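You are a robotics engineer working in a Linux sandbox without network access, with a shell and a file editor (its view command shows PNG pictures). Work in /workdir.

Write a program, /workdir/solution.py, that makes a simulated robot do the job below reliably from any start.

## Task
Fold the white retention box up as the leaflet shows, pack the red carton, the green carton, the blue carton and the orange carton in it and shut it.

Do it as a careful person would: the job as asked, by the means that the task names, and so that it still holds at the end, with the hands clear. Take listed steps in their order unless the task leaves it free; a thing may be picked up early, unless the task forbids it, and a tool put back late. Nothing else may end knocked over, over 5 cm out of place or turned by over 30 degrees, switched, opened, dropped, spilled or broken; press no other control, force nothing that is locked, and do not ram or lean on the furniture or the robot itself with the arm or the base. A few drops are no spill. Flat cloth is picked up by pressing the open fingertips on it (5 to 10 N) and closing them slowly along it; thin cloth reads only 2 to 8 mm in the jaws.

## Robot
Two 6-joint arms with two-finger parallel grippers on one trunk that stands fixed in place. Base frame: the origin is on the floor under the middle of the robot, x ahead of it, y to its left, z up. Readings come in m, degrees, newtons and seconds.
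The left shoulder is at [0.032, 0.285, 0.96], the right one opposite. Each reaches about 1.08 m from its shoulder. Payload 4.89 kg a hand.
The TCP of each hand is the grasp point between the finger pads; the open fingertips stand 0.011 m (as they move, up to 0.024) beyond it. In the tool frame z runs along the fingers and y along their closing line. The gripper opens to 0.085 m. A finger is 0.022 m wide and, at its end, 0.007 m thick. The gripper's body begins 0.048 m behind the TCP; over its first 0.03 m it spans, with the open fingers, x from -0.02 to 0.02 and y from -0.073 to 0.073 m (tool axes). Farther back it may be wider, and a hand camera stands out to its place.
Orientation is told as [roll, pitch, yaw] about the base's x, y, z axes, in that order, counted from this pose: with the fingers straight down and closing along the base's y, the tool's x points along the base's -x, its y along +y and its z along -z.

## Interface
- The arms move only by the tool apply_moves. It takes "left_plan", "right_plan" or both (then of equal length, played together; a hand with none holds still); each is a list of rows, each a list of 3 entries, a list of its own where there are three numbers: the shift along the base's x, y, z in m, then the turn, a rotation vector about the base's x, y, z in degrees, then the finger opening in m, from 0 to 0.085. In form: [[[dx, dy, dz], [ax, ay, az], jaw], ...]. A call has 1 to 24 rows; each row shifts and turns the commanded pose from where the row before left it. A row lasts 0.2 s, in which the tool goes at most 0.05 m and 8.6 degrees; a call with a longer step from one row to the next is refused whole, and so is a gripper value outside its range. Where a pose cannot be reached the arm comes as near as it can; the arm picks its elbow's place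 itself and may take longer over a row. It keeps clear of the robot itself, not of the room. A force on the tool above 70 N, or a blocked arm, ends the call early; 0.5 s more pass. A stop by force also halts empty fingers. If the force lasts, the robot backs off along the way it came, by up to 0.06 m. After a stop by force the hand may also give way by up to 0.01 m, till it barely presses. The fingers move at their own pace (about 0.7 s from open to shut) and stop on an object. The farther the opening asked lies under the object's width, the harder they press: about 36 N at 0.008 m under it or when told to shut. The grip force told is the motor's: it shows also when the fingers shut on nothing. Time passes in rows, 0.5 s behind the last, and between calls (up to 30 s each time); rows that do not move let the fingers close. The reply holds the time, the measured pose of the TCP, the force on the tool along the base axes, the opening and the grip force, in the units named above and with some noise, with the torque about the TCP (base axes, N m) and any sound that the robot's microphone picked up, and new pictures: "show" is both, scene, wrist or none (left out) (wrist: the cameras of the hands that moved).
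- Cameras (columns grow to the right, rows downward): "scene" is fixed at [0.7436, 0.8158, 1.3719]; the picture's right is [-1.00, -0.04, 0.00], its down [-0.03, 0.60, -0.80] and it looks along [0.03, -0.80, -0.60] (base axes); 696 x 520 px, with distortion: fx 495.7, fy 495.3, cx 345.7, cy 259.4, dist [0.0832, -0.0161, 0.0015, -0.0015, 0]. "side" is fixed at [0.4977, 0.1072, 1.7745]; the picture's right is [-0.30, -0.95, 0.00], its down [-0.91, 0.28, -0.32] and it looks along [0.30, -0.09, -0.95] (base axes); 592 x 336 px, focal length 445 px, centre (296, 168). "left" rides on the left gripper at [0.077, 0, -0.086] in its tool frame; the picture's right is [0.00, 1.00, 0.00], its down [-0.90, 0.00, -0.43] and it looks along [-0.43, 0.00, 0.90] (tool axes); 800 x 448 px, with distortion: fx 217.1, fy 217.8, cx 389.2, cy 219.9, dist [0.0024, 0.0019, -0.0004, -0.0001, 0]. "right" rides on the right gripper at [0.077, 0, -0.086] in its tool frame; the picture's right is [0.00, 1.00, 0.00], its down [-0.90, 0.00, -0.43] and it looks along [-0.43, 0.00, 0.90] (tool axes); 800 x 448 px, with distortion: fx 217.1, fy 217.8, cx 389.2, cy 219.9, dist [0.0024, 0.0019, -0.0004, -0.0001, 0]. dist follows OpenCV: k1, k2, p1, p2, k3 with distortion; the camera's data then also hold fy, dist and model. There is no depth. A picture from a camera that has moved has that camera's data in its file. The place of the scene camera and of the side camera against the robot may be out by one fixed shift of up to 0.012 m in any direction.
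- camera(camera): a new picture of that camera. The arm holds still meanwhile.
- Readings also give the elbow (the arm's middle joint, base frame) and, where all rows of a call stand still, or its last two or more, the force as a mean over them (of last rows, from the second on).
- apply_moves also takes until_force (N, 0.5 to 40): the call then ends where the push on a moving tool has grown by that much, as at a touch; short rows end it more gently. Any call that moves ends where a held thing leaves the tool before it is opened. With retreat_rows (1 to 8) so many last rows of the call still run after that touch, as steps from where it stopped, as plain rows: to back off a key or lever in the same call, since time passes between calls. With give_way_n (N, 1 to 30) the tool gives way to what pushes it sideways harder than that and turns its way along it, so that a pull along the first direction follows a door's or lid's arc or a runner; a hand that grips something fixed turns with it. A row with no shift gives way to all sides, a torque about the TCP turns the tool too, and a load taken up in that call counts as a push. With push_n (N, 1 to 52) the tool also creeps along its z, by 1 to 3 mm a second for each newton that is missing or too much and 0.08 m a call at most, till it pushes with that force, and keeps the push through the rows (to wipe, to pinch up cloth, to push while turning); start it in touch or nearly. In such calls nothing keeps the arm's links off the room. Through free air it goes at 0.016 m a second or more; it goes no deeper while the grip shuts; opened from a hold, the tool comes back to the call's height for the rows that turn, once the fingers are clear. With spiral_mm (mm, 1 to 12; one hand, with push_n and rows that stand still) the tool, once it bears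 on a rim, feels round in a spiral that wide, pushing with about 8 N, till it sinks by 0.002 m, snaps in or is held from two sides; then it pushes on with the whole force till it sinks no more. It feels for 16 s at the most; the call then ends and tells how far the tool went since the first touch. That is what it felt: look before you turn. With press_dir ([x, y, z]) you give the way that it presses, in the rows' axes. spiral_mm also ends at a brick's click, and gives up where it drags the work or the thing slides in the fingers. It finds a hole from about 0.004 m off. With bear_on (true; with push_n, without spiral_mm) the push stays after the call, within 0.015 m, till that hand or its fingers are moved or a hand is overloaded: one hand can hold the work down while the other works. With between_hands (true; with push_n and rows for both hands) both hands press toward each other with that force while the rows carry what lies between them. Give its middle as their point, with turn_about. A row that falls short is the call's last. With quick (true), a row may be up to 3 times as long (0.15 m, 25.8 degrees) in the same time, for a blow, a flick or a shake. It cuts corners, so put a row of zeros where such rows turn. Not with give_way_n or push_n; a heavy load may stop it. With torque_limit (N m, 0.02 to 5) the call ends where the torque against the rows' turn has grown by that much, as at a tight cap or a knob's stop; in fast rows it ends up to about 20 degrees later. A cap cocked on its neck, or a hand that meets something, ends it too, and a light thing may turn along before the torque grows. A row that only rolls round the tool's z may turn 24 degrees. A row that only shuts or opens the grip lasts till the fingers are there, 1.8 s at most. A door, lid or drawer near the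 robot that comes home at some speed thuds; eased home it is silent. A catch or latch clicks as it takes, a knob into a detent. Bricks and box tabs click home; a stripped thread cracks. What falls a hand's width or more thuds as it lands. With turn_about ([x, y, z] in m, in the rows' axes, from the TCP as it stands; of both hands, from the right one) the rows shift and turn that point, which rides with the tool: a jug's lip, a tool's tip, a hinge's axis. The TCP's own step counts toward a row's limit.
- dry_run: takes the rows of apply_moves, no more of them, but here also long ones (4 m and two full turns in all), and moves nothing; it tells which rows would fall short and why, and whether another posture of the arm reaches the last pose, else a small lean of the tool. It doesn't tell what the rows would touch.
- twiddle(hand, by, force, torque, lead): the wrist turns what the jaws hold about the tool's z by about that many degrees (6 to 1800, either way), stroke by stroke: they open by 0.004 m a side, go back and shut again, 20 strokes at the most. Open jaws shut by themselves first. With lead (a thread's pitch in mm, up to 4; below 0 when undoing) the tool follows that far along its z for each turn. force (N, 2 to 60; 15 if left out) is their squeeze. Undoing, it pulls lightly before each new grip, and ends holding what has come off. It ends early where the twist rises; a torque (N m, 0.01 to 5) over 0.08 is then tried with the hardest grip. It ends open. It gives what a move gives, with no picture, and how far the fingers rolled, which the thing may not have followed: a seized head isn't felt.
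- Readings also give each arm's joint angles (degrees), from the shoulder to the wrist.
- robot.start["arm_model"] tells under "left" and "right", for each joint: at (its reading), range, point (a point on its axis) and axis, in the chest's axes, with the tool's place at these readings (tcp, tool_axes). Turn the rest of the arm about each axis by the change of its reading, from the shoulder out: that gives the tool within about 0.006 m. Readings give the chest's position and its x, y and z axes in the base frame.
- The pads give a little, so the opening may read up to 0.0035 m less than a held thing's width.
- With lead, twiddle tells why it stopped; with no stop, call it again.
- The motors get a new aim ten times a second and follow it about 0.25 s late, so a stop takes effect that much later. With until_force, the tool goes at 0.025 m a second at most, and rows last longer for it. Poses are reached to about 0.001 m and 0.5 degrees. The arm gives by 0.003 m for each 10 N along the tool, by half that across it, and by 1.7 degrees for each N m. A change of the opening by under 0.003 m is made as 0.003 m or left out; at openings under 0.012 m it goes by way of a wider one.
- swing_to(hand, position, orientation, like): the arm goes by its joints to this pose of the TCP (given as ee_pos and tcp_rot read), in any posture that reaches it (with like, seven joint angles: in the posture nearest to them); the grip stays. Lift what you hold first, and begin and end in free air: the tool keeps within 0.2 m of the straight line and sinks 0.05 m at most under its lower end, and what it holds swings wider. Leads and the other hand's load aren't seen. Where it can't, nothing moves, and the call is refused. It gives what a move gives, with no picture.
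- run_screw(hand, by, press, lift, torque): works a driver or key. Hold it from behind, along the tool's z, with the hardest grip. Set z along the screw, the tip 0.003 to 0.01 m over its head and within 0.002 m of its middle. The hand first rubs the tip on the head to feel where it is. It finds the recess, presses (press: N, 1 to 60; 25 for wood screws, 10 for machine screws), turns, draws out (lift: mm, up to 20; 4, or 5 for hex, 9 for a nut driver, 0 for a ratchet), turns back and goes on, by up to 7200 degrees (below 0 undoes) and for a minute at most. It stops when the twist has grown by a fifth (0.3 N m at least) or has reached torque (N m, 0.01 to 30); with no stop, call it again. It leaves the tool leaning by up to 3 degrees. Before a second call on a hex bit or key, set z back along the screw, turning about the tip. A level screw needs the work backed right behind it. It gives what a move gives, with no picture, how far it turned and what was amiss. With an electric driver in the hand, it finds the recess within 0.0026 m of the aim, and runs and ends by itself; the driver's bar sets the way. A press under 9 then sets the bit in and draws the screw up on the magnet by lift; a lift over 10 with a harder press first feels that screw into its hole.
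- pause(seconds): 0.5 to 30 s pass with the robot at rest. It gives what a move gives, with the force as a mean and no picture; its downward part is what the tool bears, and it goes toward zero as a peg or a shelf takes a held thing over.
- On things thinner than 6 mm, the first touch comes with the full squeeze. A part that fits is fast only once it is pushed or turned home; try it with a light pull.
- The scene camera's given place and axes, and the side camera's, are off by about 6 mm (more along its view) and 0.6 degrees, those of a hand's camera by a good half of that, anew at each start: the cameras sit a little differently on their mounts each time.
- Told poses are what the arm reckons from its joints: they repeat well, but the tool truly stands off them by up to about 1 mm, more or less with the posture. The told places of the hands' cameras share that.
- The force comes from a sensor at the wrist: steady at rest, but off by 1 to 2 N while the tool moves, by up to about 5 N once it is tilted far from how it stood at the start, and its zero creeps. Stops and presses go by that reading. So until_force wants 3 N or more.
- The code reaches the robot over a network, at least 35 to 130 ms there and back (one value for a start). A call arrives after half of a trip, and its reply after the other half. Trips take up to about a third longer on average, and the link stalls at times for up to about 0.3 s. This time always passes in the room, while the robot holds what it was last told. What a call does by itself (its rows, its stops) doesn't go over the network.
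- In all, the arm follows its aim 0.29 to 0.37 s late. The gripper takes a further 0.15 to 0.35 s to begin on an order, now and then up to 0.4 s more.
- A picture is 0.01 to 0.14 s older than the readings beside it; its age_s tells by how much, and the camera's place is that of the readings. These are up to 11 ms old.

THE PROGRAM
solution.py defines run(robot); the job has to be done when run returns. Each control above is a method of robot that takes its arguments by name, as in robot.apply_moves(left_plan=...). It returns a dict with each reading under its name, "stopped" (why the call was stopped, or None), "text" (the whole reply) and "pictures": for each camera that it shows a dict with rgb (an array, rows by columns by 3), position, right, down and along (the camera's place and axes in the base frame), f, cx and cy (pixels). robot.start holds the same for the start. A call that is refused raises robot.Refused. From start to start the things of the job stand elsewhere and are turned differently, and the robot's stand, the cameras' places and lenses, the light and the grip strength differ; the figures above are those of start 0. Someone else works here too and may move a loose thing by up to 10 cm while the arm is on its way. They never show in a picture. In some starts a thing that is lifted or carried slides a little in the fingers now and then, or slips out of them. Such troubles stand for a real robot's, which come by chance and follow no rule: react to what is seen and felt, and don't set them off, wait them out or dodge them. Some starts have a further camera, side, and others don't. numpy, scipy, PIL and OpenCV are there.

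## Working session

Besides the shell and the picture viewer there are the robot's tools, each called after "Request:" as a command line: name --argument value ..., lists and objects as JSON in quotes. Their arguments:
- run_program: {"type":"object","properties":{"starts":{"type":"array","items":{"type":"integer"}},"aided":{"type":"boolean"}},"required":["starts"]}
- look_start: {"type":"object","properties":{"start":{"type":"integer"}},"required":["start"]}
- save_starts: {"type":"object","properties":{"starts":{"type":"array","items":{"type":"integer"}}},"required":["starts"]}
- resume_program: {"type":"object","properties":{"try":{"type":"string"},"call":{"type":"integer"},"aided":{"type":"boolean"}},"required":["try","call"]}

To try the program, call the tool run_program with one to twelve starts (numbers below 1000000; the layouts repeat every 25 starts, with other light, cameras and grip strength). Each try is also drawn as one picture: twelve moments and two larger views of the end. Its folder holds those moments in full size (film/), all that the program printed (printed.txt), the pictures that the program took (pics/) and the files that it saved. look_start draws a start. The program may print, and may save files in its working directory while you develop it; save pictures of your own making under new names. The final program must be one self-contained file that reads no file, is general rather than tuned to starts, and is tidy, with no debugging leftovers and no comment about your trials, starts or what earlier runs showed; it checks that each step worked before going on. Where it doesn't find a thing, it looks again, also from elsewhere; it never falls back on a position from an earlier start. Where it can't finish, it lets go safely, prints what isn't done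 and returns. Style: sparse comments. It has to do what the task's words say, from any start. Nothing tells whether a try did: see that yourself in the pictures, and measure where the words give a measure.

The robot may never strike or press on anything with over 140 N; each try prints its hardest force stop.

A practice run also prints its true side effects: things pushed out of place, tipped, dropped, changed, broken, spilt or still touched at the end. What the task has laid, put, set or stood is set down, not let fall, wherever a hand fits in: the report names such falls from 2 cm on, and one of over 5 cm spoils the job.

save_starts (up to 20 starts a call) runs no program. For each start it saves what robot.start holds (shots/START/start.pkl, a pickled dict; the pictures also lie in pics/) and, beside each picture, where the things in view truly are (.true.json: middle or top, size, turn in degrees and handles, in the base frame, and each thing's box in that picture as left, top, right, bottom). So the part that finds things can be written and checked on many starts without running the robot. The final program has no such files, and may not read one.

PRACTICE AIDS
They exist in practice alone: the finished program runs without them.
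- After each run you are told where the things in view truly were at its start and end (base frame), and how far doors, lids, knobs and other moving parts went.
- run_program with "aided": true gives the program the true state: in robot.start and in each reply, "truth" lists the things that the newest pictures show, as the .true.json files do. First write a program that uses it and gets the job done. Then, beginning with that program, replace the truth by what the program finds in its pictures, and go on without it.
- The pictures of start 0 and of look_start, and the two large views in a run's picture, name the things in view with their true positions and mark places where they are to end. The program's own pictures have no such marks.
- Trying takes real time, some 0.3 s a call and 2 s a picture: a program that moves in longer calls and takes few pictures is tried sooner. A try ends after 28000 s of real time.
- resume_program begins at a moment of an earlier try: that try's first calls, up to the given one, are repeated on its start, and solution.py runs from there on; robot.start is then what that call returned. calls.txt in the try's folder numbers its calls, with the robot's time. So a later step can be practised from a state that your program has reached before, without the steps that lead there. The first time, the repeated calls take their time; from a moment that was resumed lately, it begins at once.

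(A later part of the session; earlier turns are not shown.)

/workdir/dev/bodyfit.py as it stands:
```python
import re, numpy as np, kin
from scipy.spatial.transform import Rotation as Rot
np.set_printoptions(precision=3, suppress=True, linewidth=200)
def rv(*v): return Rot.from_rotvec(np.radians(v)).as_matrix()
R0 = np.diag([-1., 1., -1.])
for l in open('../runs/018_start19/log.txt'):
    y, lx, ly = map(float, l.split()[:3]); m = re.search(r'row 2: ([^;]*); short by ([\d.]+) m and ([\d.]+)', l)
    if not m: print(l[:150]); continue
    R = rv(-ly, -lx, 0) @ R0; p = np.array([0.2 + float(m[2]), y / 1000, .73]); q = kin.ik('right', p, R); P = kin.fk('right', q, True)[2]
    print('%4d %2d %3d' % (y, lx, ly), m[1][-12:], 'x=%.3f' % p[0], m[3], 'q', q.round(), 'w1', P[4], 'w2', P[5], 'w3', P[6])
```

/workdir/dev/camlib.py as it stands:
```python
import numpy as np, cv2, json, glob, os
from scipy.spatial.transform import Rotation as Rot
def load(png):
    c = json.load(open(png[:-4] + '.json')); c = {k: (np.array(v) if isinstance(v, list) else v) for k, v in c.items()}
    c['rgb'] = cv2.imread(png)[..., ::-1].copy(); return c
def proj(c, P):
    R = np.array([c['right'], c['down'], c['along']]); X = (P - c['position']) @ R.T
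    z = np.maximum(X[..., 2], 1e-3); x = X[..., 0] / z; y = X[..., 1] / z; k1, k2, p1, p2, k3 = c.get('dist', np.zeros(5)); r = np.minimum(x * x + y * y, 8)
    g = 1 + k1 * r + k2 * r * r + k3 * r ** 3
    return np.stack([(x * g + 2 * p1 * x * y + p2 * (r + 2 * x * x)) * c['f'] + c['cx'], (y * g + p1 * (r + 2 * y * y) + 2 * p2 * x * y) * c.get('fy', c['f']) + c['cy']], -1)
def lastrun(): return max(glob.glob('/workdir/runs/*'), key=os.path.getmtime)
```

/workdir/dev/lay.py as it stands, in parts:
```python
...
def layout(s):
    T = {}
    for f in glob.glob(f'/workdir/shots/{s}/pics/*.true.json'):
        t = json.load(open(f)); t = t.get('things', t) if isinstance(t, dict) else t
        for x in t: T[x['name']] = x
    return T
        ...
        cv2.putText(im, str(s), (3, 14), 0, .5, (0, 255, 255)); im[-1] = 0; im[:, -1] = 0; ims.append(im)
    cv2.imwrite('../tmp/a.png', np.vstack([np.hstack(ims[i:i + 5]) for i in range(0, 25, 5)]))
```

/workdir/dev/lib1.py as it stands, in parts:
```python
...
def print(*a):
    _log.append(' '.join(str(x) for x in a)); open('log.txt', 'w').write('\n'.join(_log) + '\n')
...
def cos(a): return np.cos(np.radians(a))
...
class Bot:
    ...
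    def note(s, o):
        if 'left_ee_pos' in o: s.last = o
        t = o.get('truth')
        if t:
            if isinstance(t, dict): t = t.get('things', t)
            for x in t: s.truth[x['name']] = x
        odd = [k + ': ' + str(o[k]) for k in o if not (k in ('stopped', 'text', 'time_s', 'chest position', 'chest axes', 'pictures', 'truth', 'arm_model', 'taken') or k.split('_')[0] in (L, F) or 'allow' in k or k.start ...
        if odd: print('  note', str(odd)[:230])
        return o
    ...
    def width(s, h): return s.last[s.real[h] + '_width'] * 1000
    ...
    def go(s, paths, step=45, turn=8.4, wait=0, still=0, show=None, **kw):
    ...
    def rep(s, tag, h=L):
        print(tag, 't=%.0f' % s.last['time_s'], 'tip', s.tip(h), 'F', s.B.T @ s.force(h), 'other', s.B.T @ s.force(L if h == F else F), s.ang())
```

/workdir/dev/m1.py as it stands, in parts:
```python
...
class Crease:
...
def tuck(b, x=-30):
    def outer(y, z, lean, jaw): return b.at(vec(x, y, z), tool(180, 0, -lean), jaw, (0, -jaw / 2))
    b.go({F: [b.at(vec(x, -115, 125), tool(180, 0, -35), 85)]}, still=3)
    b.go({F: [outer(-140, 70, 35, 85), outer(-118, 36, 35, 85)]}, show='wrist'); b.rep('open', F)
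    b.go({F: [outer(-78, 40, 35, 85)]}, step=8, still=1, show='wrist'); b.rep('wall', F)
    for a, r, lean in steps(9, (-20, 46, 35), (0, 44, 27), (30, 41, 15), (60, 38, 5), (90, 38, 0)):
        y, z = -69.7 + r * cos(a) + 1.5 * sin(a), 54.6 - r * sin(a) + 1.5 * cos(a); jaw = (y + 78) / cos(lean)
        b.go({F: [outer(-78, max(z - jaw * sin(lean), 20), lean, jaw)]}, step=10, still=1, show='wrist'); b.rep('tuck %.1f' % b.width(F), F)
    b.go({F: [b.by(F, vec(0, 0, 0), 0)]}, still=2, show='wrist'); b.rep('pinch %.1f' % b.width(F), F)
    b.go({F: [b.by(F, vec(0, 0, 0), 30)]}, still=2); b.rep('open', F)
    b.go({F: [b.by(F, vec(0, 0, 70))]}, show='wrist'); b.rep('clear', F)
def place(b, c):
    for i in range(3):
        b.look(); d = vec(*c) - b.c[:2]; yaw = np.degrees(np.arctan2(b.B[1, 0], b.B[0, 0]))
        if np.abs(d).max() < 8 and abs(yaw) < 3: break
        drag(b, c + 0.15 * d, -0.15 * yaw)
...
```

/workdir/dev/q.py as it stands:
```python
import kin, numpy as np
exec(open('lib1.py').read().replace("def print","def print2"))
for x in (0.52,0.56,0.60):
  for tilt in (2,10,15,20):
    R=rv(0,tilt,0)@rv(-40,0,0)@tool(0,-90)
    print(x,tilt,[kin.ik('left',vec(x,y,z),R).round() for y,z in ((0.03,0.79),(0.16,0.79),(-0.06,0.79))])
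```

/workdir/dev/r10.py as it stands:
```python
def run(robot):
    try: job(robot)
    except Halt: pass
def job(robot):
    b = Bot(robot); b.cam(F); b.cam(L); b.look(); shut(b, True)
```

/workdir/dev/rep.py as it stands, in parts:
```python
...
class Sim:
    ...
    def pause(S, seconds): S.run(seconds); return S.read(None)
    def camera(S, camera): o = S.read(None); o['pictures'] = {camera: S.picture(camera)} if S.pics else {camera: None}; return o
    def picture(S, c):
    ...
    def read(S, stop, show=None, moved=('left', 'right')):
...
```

View /workdir/tmp/a.png

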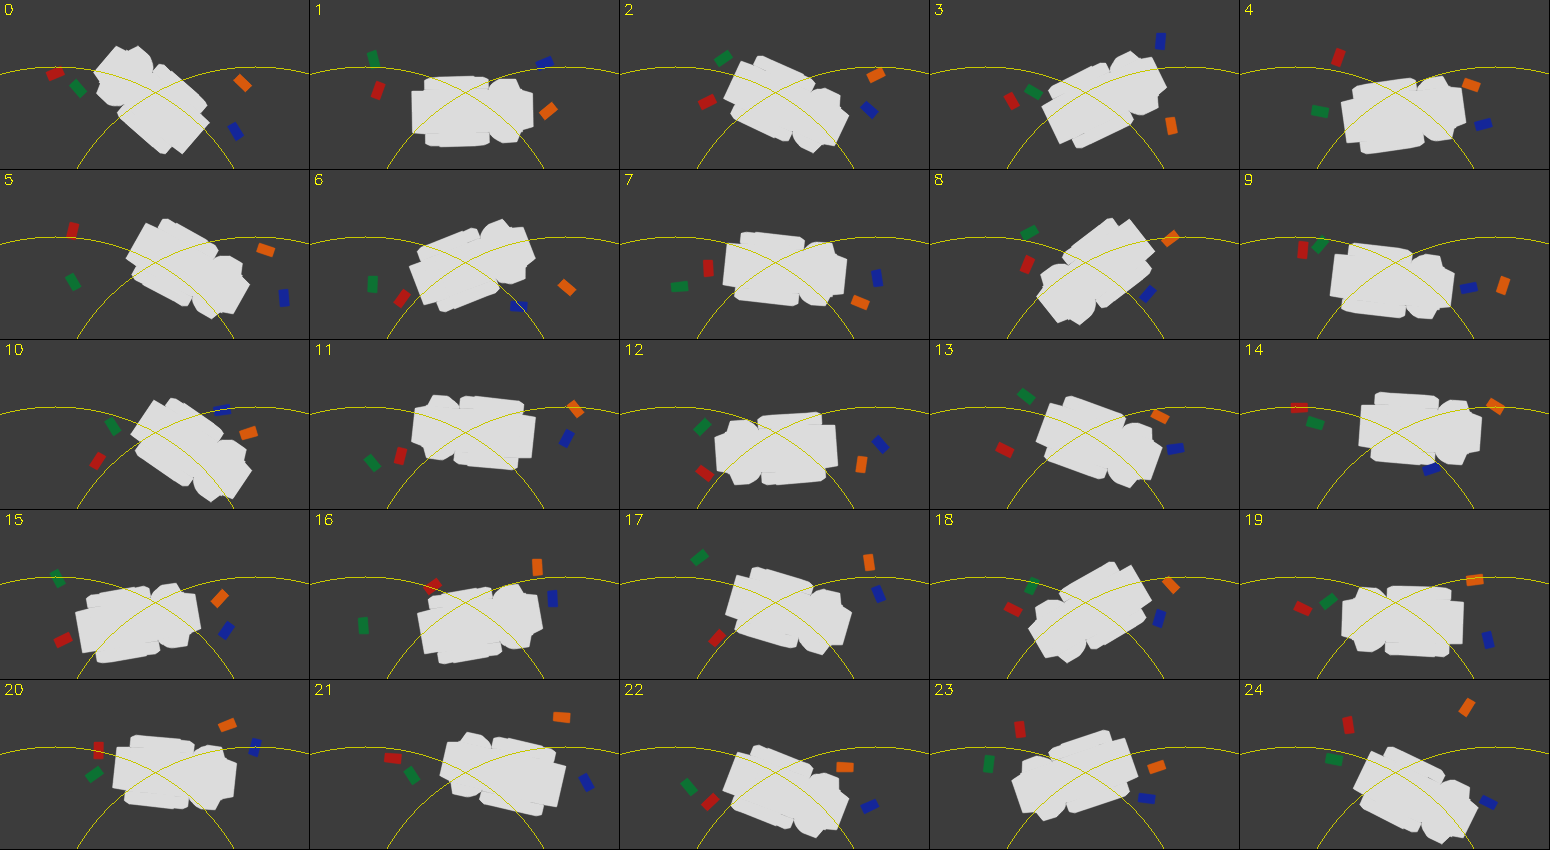

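```bash
cd /workdir/dev; cat > o1.py <<'EOF'
from camlib import *
from lay import layout
ims=[]
for s in (3,4,10,16,17,21,23,24):
    row=[]
    for n in ('side','scene'):
        c=load(f'/workdir/shots/{s}/pics/000_{n}.png')
        X,Y=np.meshgrid(np.arange(1.35,0.5,-0.0035),np.arange(0.65,-0.65,-0.0035),indexing='ij')
        u=proj(c,np.stack([X,Y,0*X+0.74],-1)).astype('f4'); im=cv2.remap(c['rgb'],u[...,0],u[...,1],1)[...,::-1].copy()
        for x in (0.6,0.8,1.0,1.2): cv2.line(im,(0,int((1.35-x)/.0035)),(8,int((1.35-x)/.0035)),(0,255,255))
        cv2.putText(im,str(s),(13,14),0,.5,(0,255,255)); row.append(im)
    ims.append(np.hstack(row))
cv2.imwrite('../tmp/a.png',np.vstack([np.hstack(ims[i:i+2]) for i in range(0,8,2)]))
for s,n in ((14,'blue'),(16,'red')): print(layout(s)[n+' carton'])
EOF
python o1.py
```

```text
{'name': 'blue carton', 'centre': [0.675, -0.151, 0.75], 'size': [0.066, 0.036, 0.021], 'yaw': -73.0, 'tilt': 0, 'foot_top_z': [0.74, 0.761], 'box': [181, 193, 228, 222]}
{'name': 'red carton', 'centre': [0.896, 0.138, 0.75], 'size': [0.066, 0.036, 0.021], 'yaw': -54.0, 'tilt': 0, 'foot_top_z': [0.74, 0.761], 'box': [311, 281, 337, 308]}
```

View /workdir/tmp/a.png

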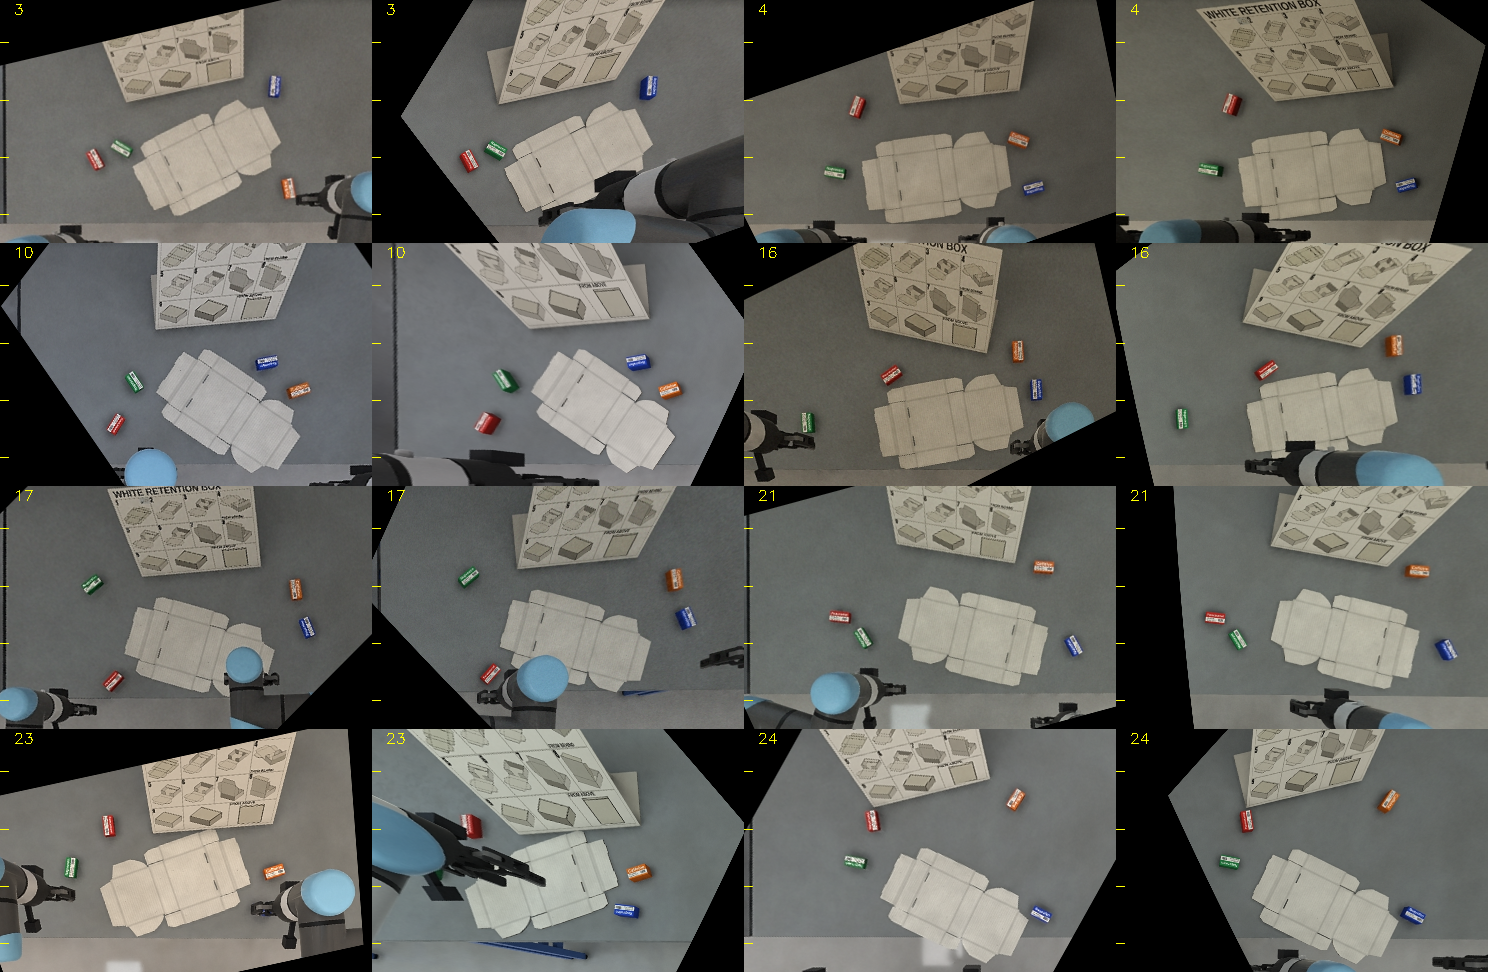

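```bash
cd /workdir/dev; mkdir -p old; mv e?.py lib0.py q.py r?.py r10.py t1.py bodyfit.py old/; cp lib1.py m1.py m2.py m3.py old/
python - <<'EOF'
s = open('m1.py').read()
a = s.index("    for a, r, lean in steps(9, (-20, 46, 35)"); e = s.index("def place(b, c):")
s = s[:a] + '''    path = []
    for a, r, lean in steps(9, (-20, 46, 35), (0, 44, 27), (30, 41, 15), (60, 38, 5), (90, 38, 0)):
        y, z = -69.7 + r * cos(a) + 1.5 * sin(a), 54.6 - r * sin(a) + 1.5 * cos(a); jaw = (y + 78) / cos(lean)
        print('tuckstep %.1f %.1f %.1f %.1f' % (a, lean, jaw, max(z - jaw * sin(lean), 20)))
        if jaw < 26: break
        b.go({F: [outer(-78, max(z - jaw * sin(lean), 20), lean, jaw)]}, step=10, still=1); b.rep('tuck %.1f' % b.width(F), F)
''' + s[e:]
import numpy as np
sin=lambda a:np.sin(np.radians(a)); cos=lambda a:np.cos(np.radians(a))
def steps(n, *keys):
    keys = np.array(keys, float); a = np.linspace(keys[0, 0], keys[-1, 0], n)
    return np.stack([np.interp(a, keys[:, 0], k) for k in keys.T], 1)
for a, r, lean in steps(9, (-20, 46, 35), (0, 44, 27), (30, 41, 15), (60, 38, 5), (90, 38, 0)):
    y, z = -69.7 + r * cos(a) + 1.5 * sin(a), 54.6 - r * sin(a) + 1.5 * cos(a); jaw = (y + 78) / cos(lean)
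    print(a, round(lean,1), round(jaw,1), round(max(z - jaw * sin(lean), 20),1))
EOF
for r in 025 026 027; do echo == $r; sed -n '/^def run/,$p' ../runs/${r}_start19/solution.py | head -30; done; cut -c1-200 ../runs/026_start19/log.txt | tail -22
```

```text
-20.0 35.0 62.3 36.0
-6.25 29.5 60.3 31.2
7.5 24.0 56.2 27.6
21.25 18.5 50.5 24.8
35.0 13.3 43.5 22.6
48.75 8.8 35.6 20.8
62.5 4.6 27.3 20
76.25 2.3 18.8 20
90.0 0.0 9.8 20
== 025
def run(robot):
    try: job(robot)
    except Halt: pass
def job(robot):
    b = Bot(robot); b.cam(F); b.look(); sweep(b); tuck(b); b.cam(L)
== 026
def run(robot):
    try: job(robot)
    except Halt: pass
def job(robot):
    b = Bot(robot); b.look(); x = -30
    def outer(y, z, lean, jaw): return b.at(vec(x, y, z), tool(180, 0, -lean), jaw, (0, -jaw / 2))
    b.rep('start %.1f' % b.width(F), F)
    b.go({F: [outer(-78, 17, 0, 21)]}, still=1); b.rep('a %.1f' % b.width(F), F)
    b.go({F: [(*outer(-78, z, 0, w)[:2], j) for z, w, j in steps(8, (17.5, 20, 12), (23, 10, 0))]}, still=1, show='wrist'); b.rep('b %.1f' % b.width(F), F)
    b.go({F: [(*outer(-78, 17, 0, 10)[:2], 0)]}, step=2, still=1, show='wrist'); b.rep('c %.1f' % b.width(F), F)
    b.go({F: [b.by(F, vec(0, 0, 0), 30)]}, still=2); b.rep('open', F)
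    b.go({F: [b.by(F, vec(0, 0, 70))]}, show='wrist'); b.rep('clear', F); b.cam(L)
== 027
def run(robot):
    try: job(robot)
    except Halt: pass
def job(robot):
    b = Bot(robot); b.look(); seat(b); b.cam(F); back(b); b.cam(L); b.cam('scene')
start 27.3 t=242 tip [-30.1 -64.5  21.8] F [-0.8 -2.1  6.3] other [-4.   0.3 33.7] WT=97 IW=52 FW=89 LFE=90 RBE=84 RS=90 LS=90 RFE=90 LBE=84 box [637. -20. 741.] 0.0 0
a 22.9 t=244 tip [-29.5 -66.9  17. ] F [-0.6 -0.6  6.7] other [-3.8  0.  33.5] WT=97 IW=63 FW=89 LFE=90 RBE=84 RS=90 LS=90 RFE=90 LBE=84 box [637. -20. 741.] 0.0 0
b 9.3 t=247 tip [-29.7 -73.1  18.8] F [ 4.2  0.7 -3.6] other [-4.6 -0.8 34.3] WT=71 IW=110 FW=90 LFE=90 RBE=84 RS=90 LS=90 RFE=90 LBE=84 box [637. -20. 741.] 0.0 0
c 9.3 t=248 tip [-29.8 -73.1  18.8] F [ 4.9 -0.9  2.2] other [-4.8 -0.8 34.4] WT=71 IW=109 FW=90 LFE=90 RBE=84 RS=90 LS=90 RFE=90 LBE=84 box [637. -20. 741.] 0.0 0
open t=251 tip [-29.7 -73.6  19.6] F [0.  0.1 0.3] other [-4.2 -0.9 34. ] WT=77 IW=102 FW=90 LFE=90 RBE=84 RS=90 LS=90 RFE=90 LBE=84 box [637. -20. 741.] 0.0 0
clear t=252 tip [-31.9 -72.8  89.2] F [ 0.4 -0.2 -0.1] other [-4.3 -0.9 33.7] WT=78 IW=101 FW=90 LFE=90 RBE=84 RS=90 LS=90 RFE=90 LBE=84 box [637. -20. 741.] 0.0 0
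```

```bash
cd /workdir/dev; cat > o2.py <<'EOF'
from camlib import *
ims=[]
for s in (0,1,2,5,7,9,12,23):
    row=[]
    for n in ('left','right'):
        c=load(f'/workdir/shots/{s}/pics/000_{n}.png'); im=cv2.resize(c['rgb'][...,::-1],None,fx=.48,fy=.48,interpolation=cv2.INTER_AREA)
        cv2.putText(im,str(s)+' %s'%(c['position'].round(2)),(13,14),0,.45,(0,255,255)); row.append(im)
    ims.append(np.hstack(row))
cv2.imwrite('../tmp/a.png',np.vstack([np.hstack(ims[i:i+2]) for i in range(0,8,2)]))
import pickle
for s in range(25):
    o=pickle.load(open(f'/workdir/shots/{s}/start.pkl','rb')); print(s,o['left_ee_pos'],o['left_tcp_rot'],o['right_ee_pos'],o['right_tcp_rot'],o['chest position'], sorted(o['pictures']) if s==0 else '')
print({k:v for k,v in o['pictures']['left'].items() if k!='rgb'})
EOF
python o2.py
```

```text
0 [0.5293, 0.1849, 1.0523] [0.0, 0.0, 0.0] [0.5302, -0.182, 1.0192] [0.0, -0.1, 0.0] [0.0, -0.0, 0.96] ['left', 'right', 'scene', 'side']
1 [0.5956, 0.346, 0.9923] [0.0, 0.0, 0.0] [0.6473, -0.2957, 1.0006] [0.0, 0.0, 0.0] [-0.0001, 0.0001, 0.9598] 
2 [0.526, 0.1934, 1.0824] [0.0, 0.0, 0.0] [0.6134, -0.3675, 0.9761] [0.0, -0.1, 0.1] [0.0003, -0.0001, 0.96] 
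3 [0.5163, 0.2181, 1.0663] [0.0, 0.0, -0.1] [0.6283, -0.3754, 1.0079] [0.0, 0.0, 0.0] [0.0001, 0.0, 0.96] 
4 [0.5275, 0.1901, 1.0276] [0.0, -0.1, 0.0] [0.533, -0.1739, 1.0639] [0.0, 0.0, 0.0] [0.0002, -0.0002, 0.96] 
5 [0.5459, 0.1265, 0.9978] [0.0, 0.0, 0.0] [0.6556, -0.3357, 1.0186] [0.0, 0.0, 0.0] [-0.0001, -0.0001, 0.9601] 
6 [0.5683, 0.2754, 1.0262] [0.0, 0.0, 0.0] [0.674, -0.3026, 1.0453] [0.0, 0.0, 0.0] [-0.0001, 0.0001, 0.96] 
7 [0.6191, 0.3068, 1.0558] [0.0, 0.0, 0.0] [0.5615, -0.2801, 1.0825] [0.0, 0.0, -0.1] [0.0001, -0.0003, 0.96] 
8 [0.5231, 0.2018, 0.9952] [0.0, 0.0, -0.1] [0.6609, -0.2694, 1.08] [0.1, -0.1, 0.0] [-0.0001, -0.0, 0.96] 
9 [0.53, 0.2867, 1.0715] [0.0, 0.0, 0.0] [0.5104, -0.2311, 1.0759] [0.0, -0.1, 0.0] [-0.0001, -0.0, 0.96] 
10 [0.5378, 0.158, 1.0359] [-0.1, 0.0, 0.0] [0.5025, -0.3261, 1.0028] [0.0, 0.0, 0.0] [0.0002, -0.0001, 0.9599] 
11 [0.5365, 0.1628, 0.9898] [0.0, 0.0, 0.0] [0.3663, -0.6439, 1.0069] [0.0, -0.1, 0.0] [0.0001, 0.0002, 0.9599] 
12 [0.616, 0.2486, 1.0417] [0.0, 0.0, 0.0] [0.6768, -0.2998, 1.0779] [-0.1, 0.0, 0.0] [-0.0002, -0.0001, 0.96] 
13 [0.6877, 0.3397, 0.983] [0.0, 0.0, 0.0] [0.6703, -0.322, 1.0551] [0.1, 0.1, -0.1] [-0.0002, -0.0001, 0.96] 
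14 [0.5844, 0.2164, 1.0615] [0.0, 0.0, 0.0] [0.6037, -0.2849, 1.022] [0.0, 0.0, 0.0] [-0.0001, -0.0, 0.9599] 
15 [0.5802, 0.3227, 1.0573] [0.0, 0.0, 0.0] [0.6753, -0.2022, 0.9879] [0.0, 0.0, 0.0] [-0.0, 0.0, 0.9599] 
16 [0.5971, 0.3013, 1.0504] [0.0, 0.0, 0.0] [0.5876, -0.3136, 1.0131] [0.0, 0.0, 0.0] [0.0001, 0.0, 0.9598] 
17 [0.5574, 0.2572, 0.981] [0.0, 0.0, 0.0] [0.632, -0.2614, 1.0445] [0.0, 0.0, 0.0] [0.0, -0.0001, 0.9598] 
18 [0.528, 0.1894, 1.0773] [0.0, 0.0, 0.0] [0.6108, -0.2813, 0.9727] [0.0, 0.0, 0.0] [-0.0001, -0.0002, 0.9599] 
19 [0.5441, 0.1354, 1.0376] [0.0, 0.0, 0.0] [0.5619, -0.303, 1.0255] [0.0, 0.0, 0.0] [0.0001, -0.0001, 0.9599] 
20 [0.6196, 0.238, 0.9857] [0.0, 0.0, 0.0] [0.6735, -0.2974, 1.0716] [0.0, 0.0, 0.0] [0.0, 0.0001, 0.9602] 
21 [0.6411, 0.0872, 0.9765] [0.0, 0.0, 0.0] [0.5594, -0.3773, 1.0295] [-0.2, -0.1, 0.0] [0.0, -0.0, 0.96] 
22 [0.6661, 0.2402, 0.9973] [0.0, 0.0, 0.1] [0.6945, -0.2706, 0.977] [-0.1, 0.0, 0.0] [-0.0001, -0.0001, 0.9601] 
23 [0.7196, 0.3565, 0.9982] [0.0, 0.0, 0.0] [0.685, -0.2275, 1.0003] [0.0, 0.0, 0.0] [-0.0, 0.0001, 0.9602] 
24 [0.5312, 0.1788, 0.9727] [0.0, 0.0, 0.0] [0.5585, -0.2105, 1.0663] [0.0, 0.0, 0.0] [-0.0003, -0.0001, 0.96] 
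{'position': array([0.4536, 0.1794, 1.0588]), 'right': array([ 3.0e-04,  1.0e+00, -1.6e-03]), 'down': array([9.021e-01, 4.000e-04, 4.315e-01]), 'along': array([ 0.4315, -0.0016, -0.9021]), 'f': 217.1, 'cx': 389.2, 'cy': 219.9, 'fy': 217.8, 'dist': array([ 0.0024,  0.0019, -0.0004, -0.0001,  0.    ]), 'model': 'radial', 'age_s': 0.053}
```

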